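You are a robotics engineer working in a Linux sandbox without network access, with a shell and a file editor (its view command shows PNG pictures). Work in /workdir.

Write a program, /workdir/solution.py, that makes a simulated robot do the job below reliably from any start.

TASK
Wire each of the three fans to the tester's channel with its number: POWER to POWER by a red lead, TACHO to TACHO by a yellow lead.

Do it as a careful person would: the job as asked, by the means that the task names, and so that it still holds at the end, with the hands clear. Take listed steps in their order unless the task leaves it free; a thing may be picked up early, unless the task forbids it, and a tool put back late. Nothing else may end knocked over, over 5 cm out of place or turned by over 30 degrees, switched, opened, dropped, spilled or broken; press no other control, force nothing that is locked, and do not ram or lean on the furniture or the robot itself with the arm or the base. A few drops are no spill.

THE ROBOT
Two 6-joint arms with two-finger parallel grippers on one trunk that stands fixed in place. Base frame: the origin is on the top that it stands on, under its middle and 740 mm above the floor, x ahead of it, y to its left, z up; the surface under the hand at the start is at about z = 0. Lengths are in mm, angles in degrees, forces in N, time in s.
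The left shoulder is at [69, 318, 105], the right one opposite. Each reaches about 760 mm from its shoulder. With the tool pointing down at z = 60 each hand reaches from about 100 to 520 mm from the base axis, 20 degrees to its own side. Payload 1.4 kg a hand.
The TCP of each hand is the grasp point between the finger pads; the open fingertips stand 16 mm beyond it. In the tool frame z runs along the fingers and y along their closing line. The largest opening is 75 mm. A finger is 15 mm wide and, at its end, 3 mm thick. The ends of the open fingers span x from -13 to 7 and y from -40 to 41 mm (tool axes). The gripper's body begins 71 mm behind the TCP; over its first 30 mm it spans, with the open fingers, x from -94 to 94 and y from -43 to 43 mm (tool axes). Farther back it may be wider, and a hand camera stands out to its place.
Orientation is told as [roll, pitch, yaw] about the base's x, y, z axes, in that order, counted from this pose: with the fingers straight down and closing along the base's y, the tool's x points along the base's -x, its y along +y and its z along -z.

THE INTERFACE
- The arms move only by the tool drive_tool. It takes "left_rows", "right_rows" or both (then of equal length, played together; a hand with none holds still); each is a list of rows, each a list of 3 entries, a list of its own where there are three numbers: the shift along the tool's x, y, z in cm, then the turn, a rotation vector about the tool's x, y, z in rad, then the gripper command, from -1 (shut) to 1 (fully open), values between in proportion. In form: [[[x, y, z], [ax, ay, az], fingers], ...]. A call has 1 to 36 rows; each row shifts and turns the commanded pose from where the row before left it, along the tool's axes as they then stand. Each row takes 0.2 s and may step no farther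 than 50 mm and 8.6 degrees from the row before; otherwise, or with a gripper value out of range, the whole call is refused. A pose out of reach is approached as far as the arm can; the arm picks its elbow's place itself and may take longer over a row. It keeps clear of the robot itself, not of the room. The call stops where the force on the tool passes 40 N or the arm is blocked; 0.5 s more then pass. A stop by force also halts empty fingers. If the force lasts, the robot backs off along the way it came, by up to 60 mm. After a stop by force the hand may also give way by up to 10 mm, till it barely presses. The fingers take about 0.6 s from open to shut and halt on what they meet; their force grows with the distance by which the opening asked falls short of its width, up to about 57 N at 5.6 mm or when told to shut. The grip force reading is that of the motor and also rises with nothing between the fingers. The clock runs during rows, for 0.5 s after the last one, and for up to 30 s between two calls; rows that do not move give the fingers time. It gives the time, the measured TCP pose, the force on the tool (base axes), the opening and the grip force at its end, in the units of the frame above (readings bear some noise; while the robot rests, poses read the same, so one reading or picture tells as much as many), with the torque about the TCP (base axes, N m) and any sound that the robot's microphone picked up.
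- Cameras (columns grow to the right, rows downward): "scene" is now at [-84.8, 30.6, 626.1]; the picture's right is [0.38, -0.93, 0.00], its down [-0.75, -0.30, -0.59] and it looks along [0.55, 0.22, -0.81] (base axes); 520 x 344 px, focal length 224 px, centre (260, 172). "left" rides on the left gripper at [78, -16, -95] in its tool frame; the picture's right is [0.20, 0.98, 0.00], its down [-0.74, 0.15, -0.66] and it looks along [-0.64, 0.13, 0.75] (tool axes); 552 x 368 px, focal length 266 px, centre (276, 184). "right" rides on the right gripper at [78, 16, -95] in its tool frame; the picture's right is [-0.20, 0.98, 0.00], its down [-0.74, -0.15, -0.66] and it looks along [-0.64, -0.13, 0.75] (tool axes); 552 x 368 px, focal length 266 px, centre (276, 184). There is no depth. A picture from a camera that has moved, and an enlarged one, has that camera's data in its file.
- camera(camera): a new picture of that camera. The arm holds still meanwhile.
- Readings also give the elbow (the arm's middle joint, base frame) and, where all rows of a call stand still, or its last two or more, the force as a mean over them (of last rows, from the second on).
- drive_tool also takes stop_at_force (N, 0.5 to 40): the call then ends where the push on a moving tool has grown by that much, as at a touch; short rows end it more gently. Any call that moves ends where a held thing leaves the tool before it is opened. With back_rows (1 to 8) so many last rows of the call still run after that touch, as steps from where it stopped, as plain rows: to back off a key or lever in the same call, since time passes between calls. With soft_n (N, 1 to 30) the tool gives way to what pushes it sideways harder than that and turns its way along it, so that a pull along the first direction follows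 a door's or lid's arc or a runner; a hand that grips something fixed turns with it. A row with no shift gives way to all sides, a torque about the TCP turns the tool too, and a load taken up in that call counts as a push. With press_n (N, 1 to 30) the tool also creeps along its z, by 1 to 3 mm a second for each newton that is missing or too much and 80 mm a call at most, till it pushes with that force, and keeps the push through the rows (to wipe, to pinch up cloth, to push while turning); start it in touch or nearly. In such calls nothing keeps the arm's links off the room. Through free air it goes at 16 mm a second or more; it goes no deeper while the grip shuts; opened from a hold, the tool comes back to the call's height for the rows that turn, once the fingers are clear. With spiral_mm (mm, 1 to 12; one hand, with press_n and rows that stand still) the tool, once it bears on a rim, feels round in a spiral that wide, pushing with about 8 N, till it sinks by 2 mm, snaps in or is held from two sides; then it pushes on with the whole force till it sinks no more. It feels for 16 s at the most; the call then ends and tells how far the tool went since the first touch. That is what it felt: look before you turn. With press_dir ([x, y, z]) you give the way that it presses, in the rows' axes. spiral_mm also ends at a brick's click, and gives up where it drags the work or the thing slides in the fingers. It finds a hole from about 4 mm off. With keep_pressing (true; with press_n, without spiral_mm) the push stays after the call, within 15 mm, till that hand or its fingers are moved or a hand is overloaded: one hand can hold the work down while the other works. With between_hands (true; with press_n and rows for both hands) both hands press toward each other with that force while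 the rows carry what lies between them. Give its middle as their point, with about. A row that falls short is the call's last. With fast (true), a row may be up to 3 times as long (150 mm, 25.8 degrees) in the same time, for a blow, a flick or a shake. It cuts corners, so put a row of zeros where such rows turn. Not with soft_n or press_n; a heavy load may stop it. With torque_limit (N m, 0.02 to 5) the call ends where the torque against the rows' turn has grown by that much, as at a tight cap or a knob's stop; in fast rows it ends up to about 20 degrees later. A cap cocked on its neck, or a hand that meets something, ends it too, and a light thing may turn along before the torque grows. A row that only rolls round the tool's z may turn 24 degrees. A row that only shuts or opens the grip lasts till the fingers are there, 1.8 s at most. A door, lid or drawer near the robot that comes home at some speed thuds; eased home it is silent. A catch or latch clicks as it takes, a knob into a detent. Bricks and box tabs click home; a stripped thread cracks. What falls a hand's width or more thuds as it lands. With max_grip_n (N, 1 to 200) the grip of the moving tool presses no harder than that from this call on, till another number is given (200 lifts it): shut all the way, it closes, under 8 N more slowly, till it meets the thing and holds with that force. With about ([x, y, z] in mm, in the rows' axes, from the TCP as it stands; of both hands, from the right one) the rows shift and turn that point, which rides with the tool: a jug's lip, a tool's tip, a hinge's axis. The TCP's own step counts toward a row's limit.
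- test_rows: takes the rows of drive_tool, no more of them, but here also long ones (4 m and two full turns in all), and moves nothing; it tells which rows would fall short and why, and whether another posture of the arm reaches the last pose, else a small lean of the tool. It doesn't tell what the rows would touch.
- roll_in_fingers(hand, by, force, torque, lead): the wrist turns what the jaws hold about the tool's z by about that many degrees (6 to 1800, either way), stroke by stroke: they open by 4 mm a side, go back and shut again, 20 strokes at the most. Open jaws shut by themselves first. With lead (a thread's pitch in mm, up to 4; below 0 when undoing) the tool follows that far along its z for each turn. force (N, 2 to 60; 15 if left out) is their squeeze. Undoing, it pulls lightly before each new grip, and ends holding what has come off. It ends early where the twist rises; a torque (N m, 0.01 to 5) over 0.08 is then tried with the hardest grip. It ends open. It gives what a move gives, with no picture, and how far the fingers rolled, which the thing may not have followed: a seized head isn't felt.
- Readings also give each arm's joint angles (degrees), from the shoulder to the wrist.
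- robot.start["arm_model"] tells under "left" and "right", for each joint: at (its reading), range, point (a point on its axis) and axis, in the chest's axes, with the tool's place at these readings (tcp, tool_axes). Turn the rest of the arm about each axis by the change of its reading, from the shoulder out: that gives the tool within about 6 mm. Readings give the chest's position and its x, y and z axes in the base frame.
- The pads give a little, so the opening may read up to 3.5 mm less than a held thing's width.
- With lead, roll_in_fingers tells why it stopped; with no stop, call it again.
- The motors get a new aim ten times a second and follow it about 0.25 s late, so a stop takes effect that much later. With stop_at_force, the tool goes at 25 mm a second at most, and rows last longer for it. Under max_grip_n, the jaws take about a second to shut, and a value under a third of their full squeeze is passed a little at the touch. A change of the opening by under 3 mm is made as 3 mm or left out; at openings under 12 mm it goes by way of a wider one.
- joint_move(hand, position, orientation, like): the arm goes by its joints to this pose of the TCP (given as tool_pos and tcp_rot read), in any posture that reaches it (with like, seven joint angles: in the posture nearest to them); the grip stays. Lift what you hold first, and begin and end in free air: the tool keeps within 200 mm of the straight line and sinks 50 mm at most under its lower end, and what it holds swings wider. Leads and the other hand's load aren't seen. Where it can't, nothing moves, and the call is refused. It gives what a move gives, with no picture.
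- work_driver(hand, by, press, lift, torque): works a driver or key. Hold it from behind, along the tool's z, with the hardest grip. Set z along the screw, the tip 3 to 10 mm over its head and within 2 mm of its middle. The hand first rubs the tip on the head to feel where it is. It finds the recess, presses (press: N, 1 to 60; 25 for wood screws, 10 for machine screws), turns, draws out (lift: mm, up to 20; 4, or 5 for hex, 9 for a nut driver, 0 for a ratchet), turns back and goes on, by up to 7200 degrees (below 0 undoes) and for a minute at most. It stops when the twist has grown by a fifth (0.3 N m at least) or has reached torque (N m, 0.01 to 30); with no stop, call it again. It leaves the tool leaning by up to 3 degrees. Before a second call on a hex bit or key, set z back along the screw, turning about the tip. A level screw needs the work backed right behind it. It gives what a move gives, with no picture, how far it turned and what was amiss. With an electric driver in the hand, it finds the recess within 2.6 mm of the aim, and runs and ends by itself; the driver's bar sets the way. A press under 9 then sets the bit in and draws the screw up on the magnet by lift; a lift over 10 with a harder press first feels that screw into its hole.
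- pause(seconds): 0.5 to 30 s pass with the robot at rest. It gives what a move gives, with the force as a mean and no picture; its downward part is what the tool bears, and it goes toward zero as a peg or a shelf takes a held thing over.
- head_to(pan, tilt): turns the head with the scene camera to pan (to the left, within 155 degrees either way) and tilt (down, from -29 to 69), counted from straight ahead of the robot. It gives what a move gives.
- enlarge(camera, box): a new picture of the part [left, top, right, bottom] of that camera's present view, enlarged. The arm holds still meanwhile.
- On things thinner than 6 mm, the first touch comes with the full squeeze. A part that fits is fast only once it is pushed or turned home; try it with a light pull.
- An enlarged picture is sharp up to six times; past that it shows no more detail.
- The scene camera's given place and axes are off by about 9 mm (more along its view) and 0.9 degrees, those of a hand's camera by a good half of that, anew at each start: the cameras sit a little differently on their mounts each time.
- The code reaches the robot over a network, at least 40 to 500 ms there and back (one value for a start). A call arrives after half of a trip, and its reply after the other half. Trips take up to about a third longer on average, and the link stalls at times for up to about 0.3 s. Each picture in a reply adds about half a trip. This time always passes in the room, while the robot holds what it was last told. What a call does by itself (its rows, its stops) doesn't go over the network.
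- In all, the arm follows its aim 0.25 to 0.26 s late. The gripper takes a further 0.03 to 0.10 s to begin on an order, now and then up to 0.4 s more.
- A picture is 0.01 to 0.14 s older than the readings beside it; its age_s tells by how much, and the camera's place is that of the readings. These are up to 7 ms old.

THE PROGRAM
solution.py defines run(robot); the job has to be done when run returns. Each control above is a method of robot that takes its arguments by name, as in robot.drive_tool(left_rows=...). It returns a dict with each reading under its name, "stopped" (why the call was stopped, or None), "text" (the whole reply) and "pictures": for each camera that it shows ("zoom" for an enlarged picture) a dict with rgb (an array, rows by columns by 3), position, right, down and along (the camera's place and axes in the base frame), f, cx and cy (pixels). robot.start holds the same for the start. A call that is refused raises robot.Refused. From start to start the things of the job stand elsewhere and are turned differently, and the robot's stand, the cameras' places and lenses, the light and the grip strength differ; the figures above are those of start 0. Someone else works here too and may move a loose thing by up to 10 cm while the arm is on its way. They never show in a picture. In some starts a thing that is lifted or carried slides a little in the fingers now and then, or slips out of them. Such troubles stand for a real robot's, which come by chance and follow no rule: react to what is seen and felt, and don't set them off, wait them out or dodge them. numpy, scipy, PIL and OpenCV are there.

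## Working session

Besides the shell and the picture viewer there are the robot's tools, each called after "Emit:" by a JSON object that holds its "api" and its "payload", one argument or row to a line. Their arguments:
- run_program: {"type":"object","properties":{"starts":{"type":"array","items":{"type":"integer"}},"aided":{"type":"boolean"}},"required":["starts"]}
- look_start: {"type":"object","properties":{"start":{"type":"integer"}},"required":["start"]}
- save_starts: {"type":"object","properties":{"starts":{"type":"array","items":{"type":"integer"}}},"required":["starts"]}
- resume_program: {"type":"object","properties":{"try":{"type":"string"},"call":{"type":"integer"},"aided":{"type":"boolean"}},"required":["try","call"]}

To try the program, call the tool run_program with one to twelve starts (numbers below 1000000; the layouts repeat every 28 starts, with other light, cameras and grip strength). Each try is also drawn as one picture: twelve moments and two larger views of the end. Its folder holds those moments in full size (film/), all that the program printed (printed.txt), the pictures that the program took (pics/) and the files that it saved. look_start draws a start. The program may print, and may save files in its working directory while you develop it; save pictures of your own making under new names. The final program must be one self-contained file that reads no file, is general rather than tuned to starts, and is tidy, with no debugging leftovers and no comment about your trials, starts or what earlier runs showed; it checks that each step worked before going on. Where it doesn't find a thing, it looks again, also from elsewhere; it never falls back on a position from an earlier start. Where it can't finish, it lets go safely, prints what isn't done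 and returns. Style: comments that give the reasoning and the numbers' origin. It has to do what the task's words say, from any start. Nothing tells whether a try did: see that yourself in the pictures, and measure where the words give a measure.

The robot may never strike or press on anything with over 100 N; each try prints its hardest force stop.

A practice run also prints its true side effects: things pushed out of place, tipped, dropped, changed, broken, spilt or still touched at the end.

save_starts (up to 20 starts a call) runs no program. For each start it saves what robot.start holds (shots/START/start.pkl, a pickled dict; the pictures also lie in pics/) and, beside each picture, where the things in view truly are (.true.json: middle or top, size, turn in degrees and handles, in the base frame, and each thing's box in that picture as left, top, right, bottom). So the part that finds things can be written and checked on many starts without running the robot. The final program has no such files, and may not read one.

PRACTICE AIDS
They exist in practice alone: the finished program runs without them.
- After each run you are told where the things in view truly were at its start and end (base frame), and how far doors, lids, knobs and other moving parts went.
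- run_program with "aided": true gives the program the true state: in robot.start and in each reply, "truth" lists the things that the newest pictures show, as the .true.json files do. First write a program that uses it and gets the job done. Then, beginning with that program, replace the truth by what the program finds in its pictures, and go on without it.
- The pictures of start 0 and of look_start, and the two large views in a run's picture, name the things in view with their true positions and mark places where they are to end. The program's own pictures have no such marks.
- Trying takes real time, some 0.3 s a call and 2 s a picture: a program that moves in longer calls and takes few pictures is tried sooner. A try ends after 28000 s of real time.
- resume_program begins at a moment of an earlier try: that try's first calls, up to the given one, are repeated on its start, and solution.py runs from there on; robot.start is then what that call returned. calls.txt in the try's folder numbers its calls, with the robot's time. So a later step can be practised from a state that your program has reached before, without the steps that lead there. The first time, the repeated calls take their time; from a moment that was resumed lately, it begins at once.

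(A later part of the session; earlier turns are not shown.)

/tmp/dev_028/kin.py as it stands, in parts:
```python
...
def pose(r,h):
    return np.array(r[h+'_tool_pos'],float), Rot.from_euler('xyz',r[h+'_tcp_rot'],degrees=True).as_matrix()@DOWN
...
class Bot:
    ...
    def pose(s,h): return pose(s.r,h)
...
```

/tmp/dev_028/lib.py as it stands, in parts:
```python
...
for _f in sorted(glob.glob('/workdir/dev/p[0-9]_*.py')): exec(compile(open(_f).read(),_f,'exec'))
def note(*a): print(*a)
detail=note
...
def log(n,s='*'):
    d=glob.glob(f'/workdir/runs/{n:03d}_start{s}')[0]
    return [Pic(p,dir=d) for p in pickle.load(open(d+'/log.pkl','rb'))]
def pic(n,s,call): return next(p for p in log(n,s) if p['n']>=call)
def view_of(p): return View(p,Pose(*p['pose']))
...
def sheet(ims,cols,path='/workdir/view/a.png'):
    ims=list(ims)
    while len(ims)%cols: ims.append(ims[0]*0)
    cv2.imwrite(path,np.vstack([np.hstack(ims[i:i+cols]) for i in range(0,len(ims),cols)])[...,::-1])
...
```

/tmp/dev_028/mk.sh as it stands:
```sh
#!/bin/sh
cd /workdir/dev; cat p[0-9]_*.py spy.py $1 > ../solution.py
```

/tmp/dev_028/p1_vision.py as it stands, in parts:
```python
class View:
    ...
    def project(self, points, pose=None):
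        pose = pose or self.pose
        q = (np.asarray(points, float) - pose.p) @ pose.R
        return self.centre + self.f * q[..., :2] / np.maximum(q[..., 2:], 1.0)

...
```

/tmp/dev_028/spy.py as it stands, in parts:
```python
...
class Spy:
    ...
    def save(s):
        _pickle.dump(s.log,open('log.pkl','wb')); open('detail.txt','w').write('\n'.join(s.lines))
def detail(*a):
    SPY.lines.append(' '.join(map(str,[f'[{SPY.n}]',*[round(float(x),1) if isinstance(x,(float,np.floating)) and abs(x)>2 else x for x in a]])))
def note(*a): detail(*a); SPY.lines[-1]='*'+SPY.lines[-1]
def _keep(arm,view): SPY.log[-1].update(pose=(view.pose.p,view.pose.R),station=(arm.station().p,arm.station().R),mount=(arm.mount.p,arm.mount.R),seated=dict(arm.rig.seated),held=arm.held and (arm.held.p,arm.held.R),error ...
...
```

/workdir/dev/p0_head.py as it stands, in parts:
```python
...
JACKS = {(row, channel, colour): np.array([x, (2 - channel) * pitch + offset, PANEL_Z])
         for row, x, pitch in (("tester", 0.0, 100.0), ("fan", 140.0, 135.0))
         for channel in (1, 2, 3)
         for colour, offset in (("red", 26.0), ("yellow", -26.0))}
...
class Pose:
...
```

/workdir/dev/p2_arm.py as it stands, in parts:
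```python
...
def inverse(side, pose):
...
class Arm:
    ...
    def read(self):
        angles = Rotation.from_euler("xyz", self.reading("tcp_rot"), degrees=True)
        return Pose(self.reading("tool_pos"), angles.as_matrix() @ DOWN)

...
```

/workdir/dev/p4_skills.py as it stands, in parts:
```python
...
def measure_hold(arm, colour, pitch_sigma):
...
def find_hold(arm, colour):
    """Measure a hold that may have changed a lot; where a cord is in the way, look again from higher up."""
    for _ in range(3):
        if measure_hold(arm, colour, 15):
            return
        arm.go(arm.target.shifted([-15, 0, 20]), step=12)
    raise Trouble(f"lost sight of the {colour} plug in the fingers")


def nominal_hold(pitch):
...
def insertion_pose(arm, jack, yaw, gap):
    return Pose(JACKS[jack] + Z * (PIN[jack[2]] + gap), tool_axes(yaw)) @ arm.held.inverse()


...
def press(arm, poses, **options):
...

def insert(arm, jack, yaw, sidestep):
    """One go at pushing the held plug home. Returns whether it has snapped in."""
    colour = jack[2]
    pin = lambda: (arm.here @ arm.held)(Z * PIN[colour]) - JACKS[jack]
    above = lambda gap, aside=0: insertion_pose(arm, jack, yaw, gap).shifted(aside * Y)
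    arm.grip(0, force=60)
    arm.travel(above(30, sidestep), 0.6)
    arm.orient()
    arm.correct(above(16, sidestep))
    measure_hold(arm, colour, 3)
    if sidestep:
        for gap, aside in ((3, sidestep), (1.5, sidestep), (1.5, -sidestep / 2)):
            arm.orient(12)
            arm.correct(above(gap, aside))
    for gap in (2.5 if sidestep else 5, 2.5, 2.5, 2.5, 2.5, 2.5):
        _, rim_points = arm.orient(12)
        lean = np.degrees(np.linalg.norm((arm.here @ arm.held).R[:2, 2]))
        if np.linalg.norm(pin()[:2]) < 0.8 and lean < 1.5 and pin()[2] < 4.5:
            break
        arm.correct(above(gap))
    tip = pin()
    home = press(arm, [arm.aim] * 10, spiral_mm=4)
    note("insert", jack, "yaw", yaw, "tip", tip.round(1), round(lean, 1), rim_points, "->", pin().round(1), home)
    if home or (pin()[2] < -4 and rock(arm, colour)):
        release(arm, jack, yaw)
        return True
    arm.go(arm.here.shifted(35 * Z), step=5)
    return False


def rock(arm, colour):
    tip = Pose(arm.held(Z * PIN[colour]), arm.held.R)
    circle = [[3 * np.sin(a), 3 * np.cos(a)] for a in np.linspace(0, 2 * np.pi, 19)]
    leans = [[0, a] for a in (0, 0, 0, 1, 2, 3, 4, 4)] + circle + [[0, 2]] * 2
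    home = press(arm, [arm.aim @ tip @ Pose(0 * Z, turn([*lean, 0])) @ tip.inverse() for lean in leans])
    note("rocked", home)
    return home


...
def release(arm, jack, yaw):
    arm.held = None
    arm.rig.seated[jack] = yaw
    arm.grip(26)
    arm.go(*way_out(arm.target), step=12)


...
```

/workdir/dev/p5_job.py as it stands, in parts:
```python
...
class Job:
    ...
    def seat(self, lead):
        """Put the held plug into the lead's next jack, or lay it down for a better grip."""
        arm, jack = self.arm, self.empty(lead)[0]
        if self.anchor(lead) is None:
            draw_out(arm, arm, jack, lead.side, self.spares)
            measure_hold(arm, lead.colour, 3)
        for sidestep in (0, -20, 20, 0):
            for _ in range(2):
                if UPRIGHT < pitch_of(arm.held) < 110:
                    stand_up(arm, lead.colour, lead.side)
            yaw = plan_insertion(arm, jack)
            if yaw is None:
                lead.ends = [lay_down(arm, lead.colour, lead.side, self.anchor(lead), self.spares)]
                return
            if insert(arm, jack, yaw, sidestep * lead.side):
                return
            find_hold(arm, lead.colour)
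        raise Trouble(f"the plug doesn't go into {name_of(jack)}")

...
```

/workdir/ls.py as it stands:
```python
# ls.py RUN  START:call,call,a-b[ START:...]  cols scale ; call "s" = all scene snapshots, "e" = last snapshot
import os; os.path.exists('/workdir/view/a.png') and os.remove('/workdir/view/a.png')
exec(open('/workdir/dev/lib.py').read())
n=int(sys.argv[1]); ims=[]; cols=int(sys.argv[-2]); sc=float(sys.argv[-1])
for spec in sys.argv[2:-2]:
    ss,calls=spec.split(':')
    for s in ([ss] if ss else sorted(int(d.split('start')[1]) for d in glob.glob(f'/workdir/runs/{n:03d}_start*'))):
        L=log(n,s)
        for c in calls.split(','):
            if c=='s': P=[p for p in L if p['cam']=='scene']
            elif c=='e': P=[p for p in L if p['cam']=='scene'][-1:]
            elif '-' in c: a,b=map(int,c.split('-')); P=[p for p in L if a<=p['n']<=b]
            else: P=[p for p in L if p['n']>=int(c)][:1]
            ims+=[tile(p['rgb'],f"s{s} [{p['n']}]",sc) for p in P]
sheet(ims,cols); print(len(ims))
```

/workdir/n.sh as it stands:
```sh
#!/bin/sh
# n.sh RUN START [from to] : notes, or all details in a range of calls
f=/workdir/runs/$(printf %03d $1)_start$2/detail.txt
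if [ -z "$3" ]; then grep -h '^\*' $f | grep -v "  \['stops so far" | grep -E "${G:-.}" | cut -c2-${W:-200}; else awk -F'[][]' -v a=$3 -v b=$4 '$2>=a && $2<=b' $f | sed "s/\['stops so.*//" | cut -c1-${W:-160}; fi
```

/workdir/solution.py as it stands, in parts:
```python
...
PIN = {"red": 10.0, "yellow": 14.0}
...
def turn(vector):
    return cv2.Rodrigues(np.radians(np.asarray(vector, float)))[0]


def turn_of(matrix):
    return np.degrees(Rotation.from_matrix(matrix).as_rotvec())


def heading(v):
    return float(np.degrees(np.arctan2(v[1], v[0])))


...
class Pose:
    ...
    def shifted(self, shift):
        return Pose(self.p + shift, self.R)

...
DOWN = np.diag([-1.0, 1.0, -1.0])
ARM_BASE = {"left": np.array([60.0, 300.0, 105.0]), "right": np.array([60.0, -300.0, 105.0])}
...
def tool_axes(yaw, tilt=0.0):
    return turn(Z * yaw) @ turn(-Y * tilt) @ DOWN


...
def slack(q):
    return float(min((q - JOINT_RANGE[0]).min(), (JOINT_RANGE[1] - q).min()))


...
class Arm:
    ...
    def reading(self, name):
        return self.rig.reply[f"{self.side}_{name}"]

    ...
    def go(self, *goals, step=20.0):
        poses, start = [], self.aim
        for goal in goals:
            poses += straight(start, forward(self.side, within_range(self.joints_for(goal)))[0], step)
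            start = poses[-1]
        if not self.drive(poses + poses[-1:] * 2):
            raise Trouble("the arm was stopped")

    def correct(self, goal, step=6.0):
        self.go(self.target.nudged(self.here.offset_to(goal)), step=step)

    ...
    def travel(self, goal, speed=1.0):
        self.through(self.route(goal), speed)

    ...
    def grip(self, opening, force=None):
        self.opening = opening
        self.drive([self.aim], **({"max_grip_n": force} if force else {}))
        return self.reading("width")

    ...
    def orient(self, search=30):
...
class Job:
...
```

View /workdir/view/a.png

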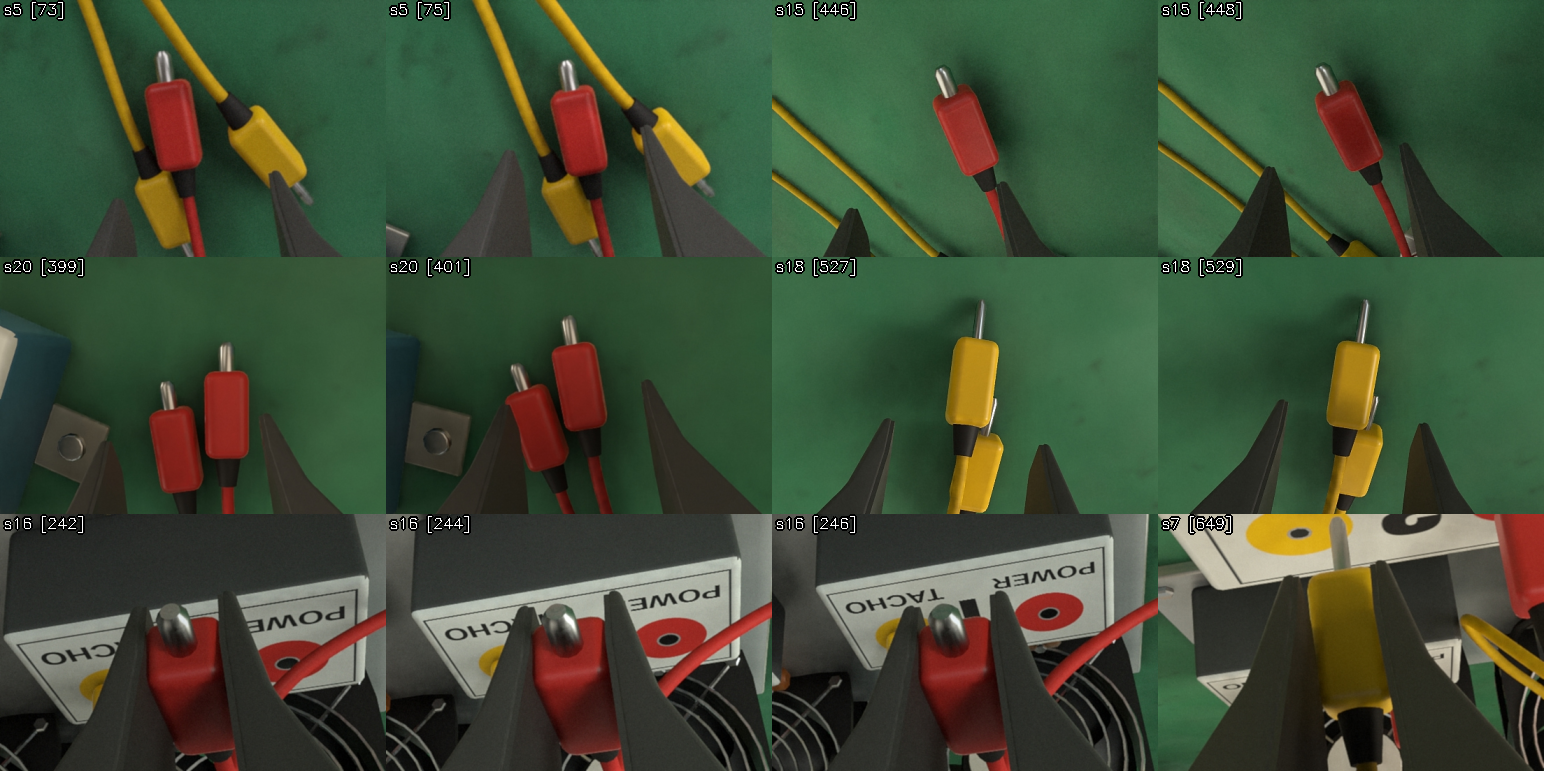

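```bash
cd /workdir; W=200 ./n.sh 30 7 575 649 | grep -v orient | cut -c1-190; W=200 ./n.sh 30 12 340 376 | grep -v orient | cut -c1-250 | head -30
```

```text
[576] drive r t1293.5 [ -21. -126.   80.] yaw -0 tilt 31 F[0.1, 1.0, -1.0] w12.9   
[578] drive r t1295.8 [ -20. -126.   83.] yaw 0 tilt 31 F[-0.6, 1.3, -1.7] w12.9   
[580] drive r t1314.6 [ -17. -127.   77.] yaw 3 tilt 36 F[1.5, 0.8, 9.2] w12.9 {'press_n': 25, 'spiral_mm': 4}  ['the right tool went since the first touch=[2.7, -0.2, -2.2]']
[581] drive r t1317.1 [ -17. -127.   77.] yaw 3 tilt 36 F[-0.4, 2.3, 5.0] w12.9 {'press_n': 1}  
*[582] insert ('tester', 3, 'yellow') yaw 0 tip [0.3 0.7 2.9] 0.2 191 -> [ 7.6 -1.8  0.2] False
[583] drive r t1321.5 [ -31. -119.   95.] yaw 1 tilt 31 F[-1.6, -0.7, -1.2] w12.9   
[585] hold [-6.4 -0.  28.2] 31 0.97
[586] drive r t1324.1 [ -31. -119.   96.] yaw 1 tilt 31 F[-0.2, 0.7, -1.4] w12.9 {'max_grip_n': 60}  
[587] drive r t1326.2 [-35. -98.  94.] yaw -1 tilt 26 F[-0.9, 0.1, -0.8] w12.9   
[589] drive r t1329.4 [ -22. -107.   94.] yaw -0 tilt 30 F[0.1, -1.5, 0.3] w12.9   
[590] hold [-6.4 -0.  28.1] 31 0.97
[592] drive r t1333.1 [ -21. -105.   82.] yaw 0 tilt 31 F[-0.5, -1.5, 0.7] w12.9   
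[594] drive r t1335.4 [ -20. -106.   82.] yaw 0 tilt 31 F[-0.5, -0.9, 0.2] w12.9   
[596] drive r t1339.2 [ -21. -129.   80.] yaw -0 tilt 31 F[-1.0, 3.1, -1.0] w12.9   
[598] drive r t1357.7 [ -19. -127.   78.] yaw -0 tilt 31 F[-6.9, 0.6, 14.9] w12.9 {'press_n': 25, 'spiral_mm': 4}  ['the right tool went since the first touch=[0.3, 0.3, -0.2]']
[599] drive r t1360.1 [ -19. -127.   79.] yaw -0 tilt 30 F[-4.8, 2.4, 6.0] w12.9 {'press_n': 1}  
*[600] insert ('tester', 3, 'yellow') yaw 0 tip [ 0.  -0.7 -0.1] 1.5 173 -> [ 0.  -0.3 -0.7] False
[601] drive r t1364.4 [ -14. -136.  110.] yaw 0 tilt 31 F[0.2, 1.2, -1.1] w12.9   
[603] hold [-6.1  0.1 27.7] 31 0.87
[604] drive r t1367.2 [ -14. -136.  110.] yaw 0 tilt 31 F[0.2, 0.4, -0.9] w12.9 {'max_grip_n': 60}  
[605] drive r t1369.1 [ -16. -154.  107.] yaw 1 tilt 31 F[0.4, 1.2, -0.2] w12.9   
[607] drive r t1372.0 [ -18. -148.   95.] yaw 1 tilt 31 F[0.4, -0.9, 0.0] w12.9   
[608] hold [-6.1  0.  27.8] 31 0.96
[610] drive r t1375.6 [ -19. -145.   83.] yaw 0 tilt 31 F[0.8, 0.5, 1.3] w12.9   
[612] drive r t1377.9 [ -19. -146.   82.] yaw 0 tilt 31 F[0.3, 1.4, 0.4] w12.9   
[614] drive r t1381.8 [ -18. -117.   80.] yaw -0 tilt 31 F[0.8, -1.5, 1.2] w12.9   
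[616] drive r t1384.5 [ -21. -124.   80.] yaw -0 tilt 31 F[0.1, 2.0, -1.0] w12.9   
[618] drive r t1386.9 [ -21. -126.   82.] yaw 0 tilt 31 F[0.6, 1.3, -1.4] w12.9   
[620] drive r t1389.3 [ -20. -126.   83.] yaw 1 tilt 31 F[0.0, 1.0, -0.8] w12.9   
[622] drive r t1391.5 [ -19. -127.   83.] yaw 0 tilt 31 F[0.3, -0.6, -0.7] w12.9   
[624] drive r t1410.1 [ -18. -129.   76.] yaw 4 tilt 38 F[0.0, -3.9, 10.2] w12.9 {'press_n': 25, 'spiral_mm': 4}  ['the right tool went since the first touch=[1.0, -0.5, -3.0]']
[625] drive r t1412.4 [ -18. -129.   76.] yaw 4 tilt 38 F[1.2, -1.3, 5.1] w12.9 {'press_n': 1}  
*[626] insert ('tester', 3, 'yellow') yaw 0 tip [ 0.4 -0.6  2.9] 0.0 191 -> [ 7.4 -3.6  0.3] False
[627] drive r t1417.0 [ -35. -118.   90.] yaw 1 tilt 32 F[0.0, -0.7, -0.7] w12.9   
[629] hold [-6.4 -0.  28.1] 31 0.96
[630] drive r t1419.5 [ -35. -118.   90.] yaw 1 tilt 32 F[-0.3, -0.6, -1.6] w12.9 {'max_grip_n': 60}  
[631] drive r t1421.8 [ -39. -116.   89.] yaw -2 tilt 25 F[0.0, -1.3, 0.3] w12.9   
[633] drive r t1425.3 [ -20. -126.   93.] yaw -0 tilt 31 F[0.5, -0.6, -0.8] w12.9   
[634] hold [-6.4 -0.  28.1] 31 0.94
[636] drive r t1428.7 [ -20. -126.   86.] yaw 0 tilt 31 F[2.1, -2.5, 0.9] w12.9   
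[638] drive r t1431.1 [ -21. -126.   81.] yaw -0 tilt 31 F[1.3, -0.5, 0.0] w12.9   
[640] drive r t1433.5 [ -20. -125.   81.] yaw 0 tilt 31 F[-0.6, 0.7, -0.8] w12.9   
[642] drive r t1435.9 [ -20. -126.   82.] yaw 0 tilt 31 F[-0.5, 1.7, -0.4] w12.9   
[644] drive r t1454.4 [ -19. -128.   76.] yaw 6 tilt 38 F[-1.1, -0.8, 11.1] w12.9 {'press_n': 25, 'spiral_mm': 4}  ['the right tool went since the first touch=[1.3, -0.3, -3.1]']
[645] drive r t1456.7 [ -19. -128.   76.] yaw 6 tilt 38 F[-0.8, -1.0, 5.5] w12.9 {'press_n': 1}  
*[646] insert ('tester', 3, 'yellow') yaw 0 tip [-0.1 -0.1  2.2] 0.1 188 -> [ 6.9 -4.1  0.1] False
[647] drive r t1461.1 [ -38. -116.   88.] yaw 1 tilt 32 F[0.2, 0.4, -1.3] w12.9   
[649] hold [-6.8 -0.1 28.5] 31 0.98
*[649] CRASH Traceback (most recent call last):
    job=Job(SPY); job.do(); snapshot(job.arm,[60,0,30],650); job.active.fold()
[340] drive l t698.7 [-19. 126. 118.] yaw 0 tilt 30 F[-1.5, -1.0, -1.7] w12.8 {'max_grip_n': 60}  
[341] drive l t700.4 [-18. 105. 109.] yaw -0 tilt 29 F[1.1, 0.1, 0.2] w12.8   
[343] drive l t702.6 [-17. 107.  97.] yaw 0 tilt 29 F[0.5, -0.1, 1.3] w12.8   
[344] hold [-3.4  0.1 29.4] 28 0.79
[346] drive l t705.1 [-16. 107.  83.] yaw 0 tilt 28 F[-0.7, -0.5, 0.2] w12.8   
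[348] drive l t706.8 [-17. 107.  79.] yaw -0 tilt 27 F[-0.4, -1.3, -0.7] w12.8   
[350] drive l t709.8 [-17. 135.  80.] yaw -0 tilt 28 F[-1.4, -0.9, -1.0] w12.8   
[352] drive l t711.9 [-17. 127.  81.] yaw -0 tilt 28 F[0.3, 0.8, -1.9] w12.8   
[354] drive l t713.5 [-17. 124.  83.] yaw 0 tilt 28 F[-0.7, 0.1, -2.2] w12.8   
[356] drive l t715.2 [-17. 127.  82.] yaw 0 tilt 27 F[-1.7, -0.1, -0.5] w12.8   
[358] drive l t728.2 [-16. 126.  76.] yaw -0 tilt 28 F[0.1, -0.2, 4.8] w12.8 {'press_n': 25, 'spiral_mm': 4}  ["left hand out of reach, approached as far as the arm can=row 4, 5, 6, 7, 8, 9, 10 (row 4
[359] drive l t729.1 [-16. 126.  76.] yaw -0 tilt 28 F[0.3, -0.1, 5.4] w12.8 {'press_n': 1}  ["left hand out of reach, approached as far as the arm can=row 1 (row 1: the arm would meet the robot's bod
*[360] insert ('tester', 1, 'red') yaw 0 tip [-0.5  0.2  2.1] 0.4 209 -> [ 0.5  0.2 -3.2] False
[361] drive l t732.7 [-16. 127. 104.] yaw -0 tilt 28 F[-0.2, -0.6, -2.0] w12.8   
[363] hold [-3.8  0.2 30.4] 30 0.82
[364] drive l t734.3 [-16. 127. 104.] yaw -0 tilt 28 F[-0.6, -0.4, -1.5] w12.8 {'max_grip_n': 60}  
[365] drive l t736.1 [-19. 147. 106.] yaw 0 tilt 30 F[0.8, -0.4, 1.0] w12.8   
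[367] drive l t738.1 [-18. 145.  95.] yaw -0 tilt 30 F[0.5, 0.9, 0.8] w12.8   
[368] hold [-3.9  0.2 30.7] 30 0.85
[370] drive l t740.8 [-19. 146.  82.] yaw -0 tilt 30 F[0.0, 0.7, 0.7] w12.8   
[372] drive l t742.5 [-18. 146.  82.] yaw 0 tilt 30 F[0.1, 0.9, 1.4] w12.8   
*[374] drive l t744.3 [-18. 137.  82.] yaw 0 tilt 30 F[1.1, 0.8, 0.9] w12.8   ["left hand out of reach, approached as far as the arm can=row 4 (row 4: the arm would meet the robot's body; short by 6.0
*[376] drive l t745.5 [-18. 137.  81.] yaw 0 tilt 30 F[0.8, 2.0, 0.6] w12.8   ["left hand out of reach, approached as far as the arm can=row 1 (row 1: the arm would meet the robot's body; short by 3.0
*[376] CRASH Traceback (most recent call last):
```

```bash
cd /workdir; python3 ls.py 30 7:573,579,582,585,597,600,643,646,649 3 0.93; W=200 ./n.sh 30 7 545 576 | grep -v orient | cut -c1-150
```

```text
9
[545] drive r t1228.7 [  45. -227.   33.] yaw 24 tilt 10 F[-1.0, 1.3, 0.1] w29.9   
[546] drive r t1230.8 [  45. -228.   18.] yaw 24 tilt 10 F[-0.8, 0.3, 2.6] w29.9   
[546] descended [ 0.3  0.1 -1.4  0.3  0.   0.1]
[547] drive r t1233.1 [  46. -229.   18.] yaw 24 tilt 10 F[-4.4, 3.4, 0.4] w13.6 {'max_grip_n': 20}  
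[548] drive r t1235.1 [  44. -228.   24.] yaw 24 tilt 10 F[2.3, 0.3, -0.5] w13.6   
[549] drive r t1238.3 [  45. -227.   57.] yaw 25 tilt 9 F[-6.4, 4.5, -1.8] w13.6   
[550] hold [15.5  0.2  7.9] 100 0.98
[551] drive r t1243.7 [  57. -231.   75.] yaw -0 tilt 37 F[1.8, -2.1, 0.0] w13.6   
[552] drive r t1246.9 [  58. -141.   77.] yaw -0 tilt 38 F[1.6, -1.9, -0.2] w13.6   
[554] drive r t1250.4 [  53. -140.   48.] yaw 0 tilt 39 F[-0.6, -0.4, 0.9] w13.6   
[555] drive r t1252.1 [  53. -140.   47.] yaw 0 tilt 38 F[0.2, 0.2, 0.5] w13.9 {'max_grip_n': 2}  
[556] drive r t1255.7 [  40. -142.   60.] yaw 1 tilt 37 F[3.4, 0.5, -1.8] w13.9   
[557] drive r t1258.2 [  34. -142.   62.] yaw 1 tilt 36 F[4.1, 0.1, 0.0] w13.9   
[558] drive r t1261.5 [  29. -141.   51.] yaw -1 tilt 15 F[1.0, -0.2, 0.0] w13.9   
[559] drive r t1264.8 [  32. -140.   48.] yaw -1 tilt -10 F[0.4, -0.1, 0.9] w13.9   
[560] drive r t1266.9 [  32. -140.   49.] yaw -1 tilt -10 F[3.0, -0.5, -1.8] w13.9   
[561] drive r t1269.0 [  32. -140.   50.] yaw 0 tilt -10 F[3.9, 0.0, -3.6] w13.9   
[562] drive r t1271.0 [  32. -141.   55.] yaw 0 tilt -10 F[4.9, -0.6, -3.5] w13.9   
[563] drive r t1272.2 [  32. -140.   55.] yaw 0 tilt -10 F[4.5, -1.5, -2.8] w12.9 {'max_grip_n': 60}  
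[564] drive r t1277.2 [  54. -141.   98.] yaw -0 tilt 19 F[2.3, -0.3, -0.1] w12.9   
[565] hold [-6.7  0.  28.5] 31 0.89
*[565] push y -140.0 p0 100 tilt -10 [2. 0. 0.] [ 27. -16.  -6.] -> [-7.  0. 28.] 31
[566] drive r t1279.1 [  54. -141.   98.] yaw -0 tilt 19 F[1.3, -0.8, 0.2] w12.9 {'max_grip_n': 60}  
[567] drive r t1282.1 [ -18. -128.  108.] yaw 0 tilt 30 F[1.7, -0.7, 0.3] w12.9   
[569] drive r t1285.0 [ -22. -126.   96.] yaw 0 tilt 31 F[-0.2, -0.9, 0.5] w12.9   
[570] hold [-6.4 -0.  28.1] 31 0.95
[572] drive r t1288.6 [ -20. -126.   87.] yaw 1 tilt 31 F[-0.3, 0.0, 1.0] w12.9   
[574] drive r t1291.2 [ -20. -125.   81.] yaw 0 tilt 31 F[-0.9, -1.3, -0.4] w12.9   
[576] drive r t1293.5 [ -21. -126.   80.] yaw -0 tilt 31 F[0.1, 1.0, -1.0] w12.9   
```

View /workdir/view/a.png

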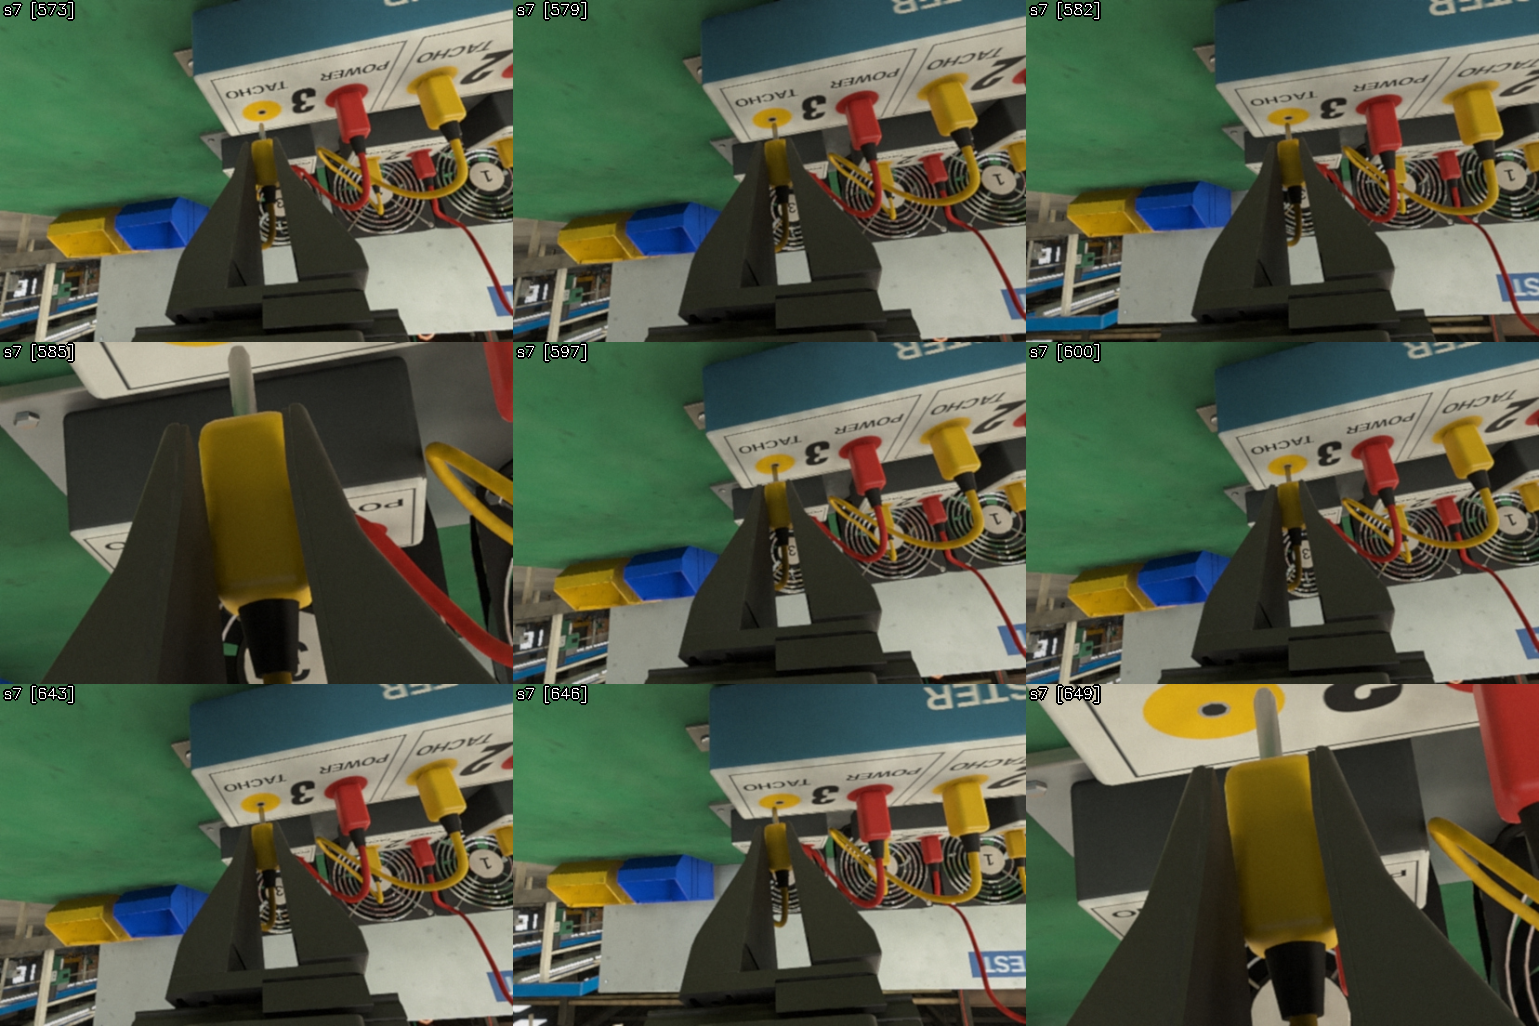

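```bash
cd /workdir; cat > /tmp/z.py <<'E'
exec(open('/workdir/dev/lib.py').read())
ims=[]
for c in (575,579,582,595,597,600,615,623,626,641,643,646):
    p=pic(30,7,c); v=view_of(p); J=JACKS[('tester',3,'yellow')]
    u=v.project(J); x0,y0=int(u[0]-30),int(u[1]-16); k=6.4
    im=cv2.resize(p['rgb'][y0:y0+54,x0:x0+60],None,fx=k,fy=k,interpolation=cv2.INTER_CUBIC)
    here=v.pose@Pose(*p['mount']).inverse(); H=here@Pose(*p['held'])
    for P,col in ((J,(0,255,0)),(H(Z*14),(255,0,0)),(H(Z*0),(0,0,255))):
        q=(v.project(P)-[x0,y0]+.5)*k; cv2.circle(im,tuple(int(a) for a in q),2,col,-1)
    cv2.putText(im,f"{p['n']} {(H(Z*14)-J).round(1)}",(3,14),0,.5,(0,0,0),2); ims.append(im)
sheet(ims,4)
E
python3 /tmp/z.py
```

```text
(no output)
```

View /workdir/view/a.png

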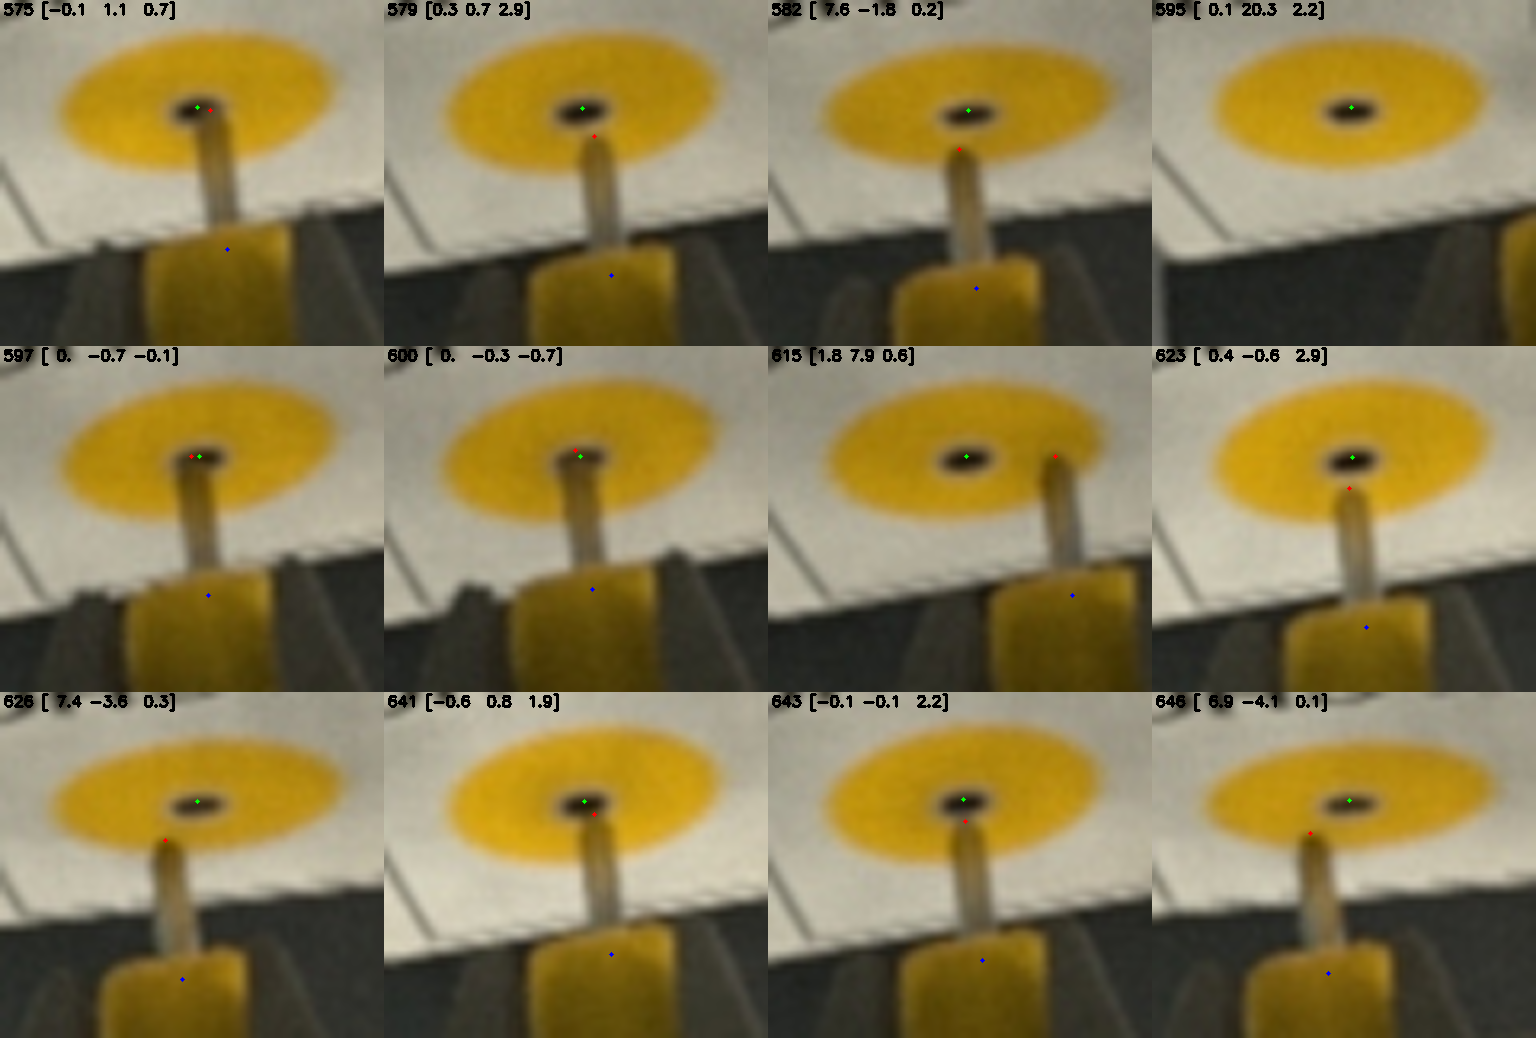

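```bash
cd /workdir; cat > stats.py <<'E'
import glob,re,sys,collections
import numpy as np
C=collections.Counter()
for n in sys.argv[1:]:
  for d in sorted(glob.glob(f'runs/{int(n):03d}_start*')):
    L=open(d+'/detail.txt').read().split('\n'); tilt=None
    for i,l in enumerate(L):
        m=re.search(r'tilt (-?\d+) F',l)
        if m and 'press_n' not in l: tilt=int(m.group(1))
        m=re.match(r"\*\[(\d+)\] insert \('(\w+)', (\d), '(\w+)'\) yaw (-?\d+) tip \[(.*?)\] (\S+) (\d+) -> \[(.*?)\] (\w+)",l)
        if m:
            ok=m.group(10)=='True'; rock=[x for x in L[i+1:i+6] if 'rocked' in x]
            kind='ok' if ok else ('rock '+rock[0].split()[-1] if rock else 'fail')
            C[(m.group(2),m.group(4),kind)]+=1
            if not ok: print(d[5:],m.group(1),m.group(2)[0]+m.group(3)+m.group(4)[0],'yaw',m.group(5),'tilt',tilt,'tip',m.group(6),'->',m.group(9),kind)
for k in sorted(C): print(k,C[k])
E
python3 stats.py 28 30
```

```text
028_start10 155 f1y yaw 0 tilt 21 tip -0.4  0.1  1.7 ->   0.8   0.2 -10.8 rock True
028_start14 351 f2y yaw 0 tilt 16 tip 0.8 0.2 2.3 ->   0.9  -0.1 -10.7 rock True
028_start14 536 f3y yaw 0 tilt 14 tip -0.1 -0.2  4.5 ->   3.   -0.7 -11.9 rock True
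028_start14 588 t3y yaw 0 tilt 31 tip  0.5 -0.2  2.9 ->  8.3 -3.9  0.4 fail
028_start17 161 f1y yaw 0 tilt 20 tip -0.1 -0.5  1.8 ->   2.1  -0.3 -11.5 rock True
028_start17 662 f3y yaw -30 tilt 16 tip  0.3 -0.6  1.7 ->   2.7  -1.8 -11.3 rock True
028_start24 155 f1y yaw 20 tilt 17 tip  0.6 -0.1  1.9 ->   2.1   0.8 -11.3 rock True
028_start6 300 t1r yaw 0 tilt 42 tip  0.4 -0.5  2.2 ->  0.9  0.3 -7.5 rock True
028_start6 560 f3y yaw 0 tilt 12 tip  0.8 -0.9  3.5 ->  1.4 -0.8 -1.4 fail
028_start6 584 f3y yaw 0 tilt 13 tip -0.3  0.1  2.7 ->   0.9  -0.2 -10.5 rock True
028_start8 352 f2y yaw 0 tilt 17 tip -0.2  0.7  1.8 ->   1.   -0.1 -10.9 rock True
028_start8 403 t2y yaw 0 tilt 15 tip  0.1 -0.4  3.1 ->   1.5  -0.1 -13.3 rock True
028_start8 678 t3y yaw 0 tilt 26 tip -0.3 -0.4  2.7 ->   0.8  -0.3 -10.4 rock True
028_start9 354 f1r yaw 0 tilt 29 tip 0.1 0.7 0.7 ->  2.9  0.4 -0.5 fail
028_start9 552 t2y yaw 0 tilt 18 tip -0.6 -0.5  2.5 ->   1.5   0.  -11.3 rock True
028_start9 700 f3y yaw 0 tilt 19 tip 0.6 0.4 2.6 ->   0.5  -0.5 -10.4 rock True
030_start12 60 f2r yaw 0 tilt 15 tip -0.4  0.3  3.6 ->  3.9 -0.7 -1.8 fail
030_start12 336 t1r yaw 0 tilt 29 tip -1.1 -0.8  5.4 -> -1.2 -0.7  5.  fail
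030_start12 360 t1r yaw 0 tilt 27 tip -0.5  0.2  2.1 ->  0.5  0.2 -3.2 fail
030_start13 152 f2y yaw 0 tilt 14 tip -0.6 -0.2  3.9 ->  0.6  0.  -9.3 rock True
030_start15 146 f1y yaw 20 tilt 15 tip -0.7  0.   4.3 ->   0.6   0.1 -10.1 rock True
030_start18 143 f1y yaw 10 tilt 11 tip -0.6 -0.3  4.4 ->   1.5   0.3 -10.5 rock True
030_start19 541 f3y yaw -40 tilt 17 tip -0.2  0.2  3.5 ->   0.9  -0.8 -10.4 rock True
030_start19 590 t3y yaw 0 tilt 22 tip 0.6 0.1 1.9 ->  0.2  0.  -9.  rock True
030_start7 582 t3y yaw 0 tilt 31 tip 0.3 0.7 2.9 ->  7.6 -1.8  0.2 fail
030_start7 600 t3y yaw 0 tilt 31 tip  0.  -0.7 -0.1 ->  0.  -0.3 -0.7 fail
030_start7 626 t3y yaw 0 tilt 31 tip  0.4 -0.6  2.9 ->  7.4 -3.6  0.3 fail
030_start7 646 t3y yaw 0 tilt 31 tip -0.1 -0.1  2.2 ->  6.9 -4.1  0.1 fail
('fan', 'red', 'fail') 2
('fan', 'red', 'ok') 52
('fan', 'yellow', 'fail') 1
('fan', 'yellow', 'ok') 31
('fan', 'yellow', 'rock True') 13
('tester', 'red', 'fail') 2
('tester', 'red', 'ok') 46
('tester', 'red', 'rock True') 1
('tester', 'yellow', 'fail') 5
('tester', 'yellow', 'ok') 39
('tester', 'yellow', 'rock True') 4
```

```bash
cd /workdir/dev; python3 - <<'E'
s=open('p4_skills.py').read()
old=s[s.index("def insert(arm, jack, yaw, sidestep):"):s.index("def rock(arm, colour):")]
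new='''def insert(arm, jack, yaw, sidestep, set_in):
    """One go at pushing the held plug home. Returns whether it has snapped in."""
    colour = jack[2]
    pin = lambda: (arm.here @ arm.held)(Z * PIN[colour]) - JACKS[jack]
    above = lambda gap, aside=0: insertion_pose(arm, jack, yaw, gap).shifted(aside * Y)
    arm.grip(0, force=60)
    arm.travel(above(30, sidestep), 0.6)
    arm.orient()
    arm.correct(above(16, sidestep))
    measure_hold(arm, colour, 3)
    if sidestep:
        for gap, aside in ((3, sidestep), (1.5, sidestep), (1.5, -sidestep / 2)):
            arm.orient(12)
            arm.correct(above(gap, aside))
    for gap in (2.5 if sidestep else 5, 2.5, 2.5, 2.5, 2.5, 2.5):
        arm.orient(12)
        lean = np.degrees(np.linalg.norm((arm.here @ arm.held).R[:2, 2]))
        if np.linalg.norm(pin()[:2]) < 0.8 and lean < 1.5 and pin()[2] < 4.5:
            break
        arm.correct(above(gap))
    for _ in range(5 * set_in):
        arm.correct(above(max(pin()[2] - 3, -4)))
        arm.orient(12)
        note("set in", pin().round(1))
        if pin()[2] < -2:
            break
    note("insert", jack, "yaw", yaw, "tip", pin().round(1), round(lean, 1), 0, "->", end="")
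    home = press(arm, [arm.aim] * 10, spiral_mm=4)
    note(pin().round(1), home, start="")
    if home or (np.linalg.norm(pin()[:2]) < 2 - min(pin()[2], 0) / 2 and rock(arm, colour)):
        release(arm, jack, yaw)
        return True
    arm.go(arm.here.shifted(35 * Z), step=5)
    return False


'''
s=s.replace(old,new)
open('p4_skills.py','w').write(s)
s=open('spy.py').read()
s=s.replace("def note(*a): detail(*a); SPY.lines[-1]='*'+SPY.lines[-1]","""def note(*a,end=None,start=None):
    if end is not None: SPY.pending=a; return
    if start is not None: a=SPY.pending+a
    detail(*a); SPY.lines[-1]='*'+SPY.lines[-1]""")
open('spy.py','w').write(s)
s=open('lib.py').read()
s=s.replace("def note(*a): print(*a)","def note(*a,**k): print(*a)")
open('lib.py','w').write(s)
E
cat > mkres.py <<'E'
# mkres.py RUN START CALL SIDE BODYFILE : a solution.py that goes on from that call with the state as it was
exec(open('/workdir/dev/lib.py').read())
import os
n,s,call=map(int,sys.argv[1:4]); side=sys.argv[4]
p=[p for p in log(n,s) if p['n']<=call and 'station' in p and p['cam']==side][-1]
L=lambda a:np.asarray(a).tolist()
body=open(sys.argv[5]).read()
open('/workdir/dev/e_res.py','w').write(f'''
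def run(robot):
    global SPY
    import traceback
    SPY=Spy(robot); np.set_printoptions(suppress=True)
    job=Job(SPY); rig=job.rig; arm=job.arm=job.active=rig.arms[{side!r}]
    P=lambda p,R:Pose(p,np.array(R))
    rig.station=P({L(p['station'][0])},{L(p['station'][1])}); arm.errors=np.r_[{L(p['errors'][:6])},0,0,0]
    arm.mount=arm.lens.pose=P({L(p['mount'][0])},{L(p['mount'][1])}); rig.seated={p['seated']!r}
    arm.held={'P(%s,%s)'%(L(p['held'][0]),L(p['held'][1])) if p['held'] else None}; arm.opening=0 if arm.held else arm.reading('width')
    arm.sightings=[(arm.joints,arm.here)]
    try:
'''+''.join('        '+l+'\n' for l in body.split('\n'))+'''
    except Exception as e: print(traceback.format_exc())
    finally:
        SPY.save(); print('\\n'.join(l[:170] for l in SPY.lines if l[0]=='*'))
''')
os.system('sh /workdir/dev/mk.sh e_res.py')
E
cat > /tmp/body.py <<'E'
jack=('tester',3,'yellow')
print(insert(arm,jack,0,0,True))
E
python3 mkres.py 30 7 585 right /tmp/body.py; python3 names.py ../solution.py
```

```text
undefined set()
unused ['run', 'do']
```

Emit:
{"api": "resume_program", "payload": {
  "try": "030_start7",
  "call": 585
}}

```text
start 7: the program ran to its end; ended at 1363 s after 26 calls; force stops 0; side effects: none; picture: runs/031_start7/film.png
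truly, at the start (base frame, mm): red test lead middle [190.0, 28.0, 3.0]; red plug middle [198.0, -75.0, 7.0], turned -62.0 degrees; red plug middle [244.0, -60.0, 7.0], turned -61.0 degrees; red test lead middle [310.0, -655.0, 3.0]; red plug middle [237.0, -583.0, 7.0], turned -53.0 degrees; red plug middle [277.0, -557.0, 7.0], turned -41.0 degrees; red test lead middle [507.0, 30.0, 3.0]; red plug middle [454.0, -59.0, 7.0], turned -97.0 degrees; red plug middle [500.0, -73.0, 7.0], turned -96.0 degrees; yellow test lead middle [137.0, -541.0, 3.0]; yellow plug middle [200.0, -457.0, 7.0], turned -119.0 degrees; yellow test lead middle [357.0, 47.0, 3.0]; yellow plug middle [329.0, -54.0, 7.0], turned -87.0 degrees; yellow plug middle [377.0, -56.0, 7.0], turned -102.0 degrees; yellow test lead middle [430.0, -683.0, 3.0]; yellow plug middle [440.0, -578.0, 7.0], turned -107.0 degrees
truly, at the end (base frame, mm): red test lead middle [354.0, -266.0, 145.0]; red plug middle [416.0, -279.0, 60.0], turned -179.0 degrees; red plug middle [277.0, -279.0, 59.0], turned 0.0 degrees; red test lead middle [379.0, -404.0, 80.0]; red plug middle [417.0, -413.0, 60.0], turned 0.0 degrees; red plug middle [277.0, -379.0, 60.0], turned -90.0 degrees; red test lead middle [379.0, -153.0, 81.0]; red plug middle [418.0, -144.0, 60.0], turned 161.0 degrees; red plug middle [276.0, -179.0, 60.0], turned -100.0 degrees; yellow test lead middle [370.0, -356.0, 74.0]; yellow plug middle [417.0, -331.0, 57.0], turned -1.0 degrees; yellow plug middle [277.0, -331.0, 57.0], turned 179.0 degrees; yellow test lead middle [360.0, -202.0, 132.0]; yellow plug middle [417.0, -196.0, 57.0], turned -156.0 degrees; yellow plug middle [277.0, -231.0, 57.0], turned -99.0 degrees; yellow test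 lead middle [386.0, -464.0, 94.0]
Traceback (most recent call last):
  File "solution.py", line 1644, in run
    print(insert(arm,jack,0,0,True))
          ~~~~~~^^^^^^^^^^^^^^^^^^^
  File "solution.py", line 1626, in insert
    if not ok or jack[0]=='tester': snapshot(arm,[60,JACKS[jack][1]*.7,30],650)
                                    ~~~~~~~~^^^^^^^^^^^^^^^^^^^^^^^^^^^^^^^^^^^
  File "solution.py", line 1621, in snapshot
    p=SPY.start['pictures']['scene']; lens=View(p,picture_pose(p))
      ~~~~~~~~~~~~~~~~~~~~~^^^^^^^^^
KeyError: 'scene'

*[14] set in [ 0.1  0.3 -0.4]
*[16] set in [ 0.   0.3 -0.4]
*[18] set in [ 0.   0.3 -0.5]
*[20] set in [ 0.   0.3 -0.5]
*[22] set in [ 0.1  0.2 -0.5]
*[24] insert ('tester', 3, 'yellow') yaw 0 tip [ 0.1  0.2 -0.5] 0.0 0 -> [ -0.3   0.  -13.6] True
```

```bash
cd /workdir/dev; python3 - <<'E'
s=open('p4_skills.py').read()
s=s.replace('''    for _ in range(5 * set_in):
        arm.correct(above(max(pin()[2] - 3, -4)))
        arm.orient(12)
        note("set in", pin().round(1))
        if pin()[2] < -2:
            break
''','''    for _ in range(3):
        arm.correct(above(-2.5))
        arm.orient(12)
        detail("set in", pin().round(1))
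        if pin()[2] < 0.5 and np.linalg.norm(pin()[:2]) < 1.2:
            break
''').replace("def insert(arm, jack, yaw, sidestep, set_in):","def insert(arm, jack, yaw, sidestep):")
open('p4_skills.py','w').write(s)
s=open('p5_job.py').read()
s=s.replace("for sidestep in (0, -20, 20, 0):","for sidestep in (0, 0, -20, 20):")
open('p5_job.py','w').write(s)
E
cat > e22.py <<'E'
def run(robot):
    import pickle,re
    rng=np.random.default_rng(int(abs(robot.start['left_tool_pos'][0])*10))
    out=[]; shown=0
    read=lambda s:Pose(robot.start[s+'_tool_pos'],Rotation.from_euler("xyz",robot.start[s+'_tcp_rot'],degrees=True).as_matrix()@DOWN)
    while len(out)<500:
        side=rng.choice(['left','right']); sg=1 if side=='left' else -1; base=ARM_BASE[side]
        bearing=rng.uniform(-100,60)*sg; z=rng.choice([rng.uniform(15,100),rng.uniform(15,300)])
        R=turn(Z*(bearing+rng.choice([rng.uniform(-30,30),rng.uniform(-115,115)])))@turn(X*rng.normal(0,8))@tool_axes(0,rng.uniform(-35,55))
        opening=rng.choice([13,30,40,75]); d=turn(Z*bearing)@X
        if rng.random()<0.3:
            a=turn(Z*rng.uniform(-20,70)*sg)@X; z=rng.uniform(15,400)
            pts=[np.r_[(a*r)[:2],z] for r in np.arange(240,20,-7.)]; R=turn(Z*(heading(pts[15]-base)+rng.uniform(-100,100)*(rng.random()<.5)))@tool_axes(0,rng.uniform(-35,55)); kind='trunk'
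        else:
            pts=[np.r_[(base+d*r)[:2],z] for r in np.arange(330,90,-7.)]; kind='base'
        poses=[Pose(p,R) for p in pts]; poses=[p for p in poses if slack(inverse(side,p))>2]
        if len(poses)<6: continue
        way=[read(side)]+poses
        rows=[[(st.p/10).tolist(),np.radians(turn_of(st.R)).tolist(),2*opening/75-1] for st in (a.inverse()@b for a,b in zip(way,way[1:]))]
        try: r=robot.test_rows(**{side+'_rows':rows})
        except robot.Refused as e: print(e); continue
        if shown<4 and 'body' in r['text']: print(r['text'][:900],'\n'); shown+=1
        out.append((side,kind,opening,[(p.p,p.R) for p in poses],r['text']))
    pickle.dump(out,open('probe.pkl','wb'))
E
sh mk.sh e22.py; python3 names.py ../solution.py
```

```text
undefined {'SPY'}
unused ['Job', 'Spy', 'run', 'do', 'save']
```

```bash
cd /workdir/dev; cat p0_head.py p2_arm.py e22.py > ../solution.py; cp /workdir/solution.py /tmp/probe_solution.py
```

```text
(no output)
```

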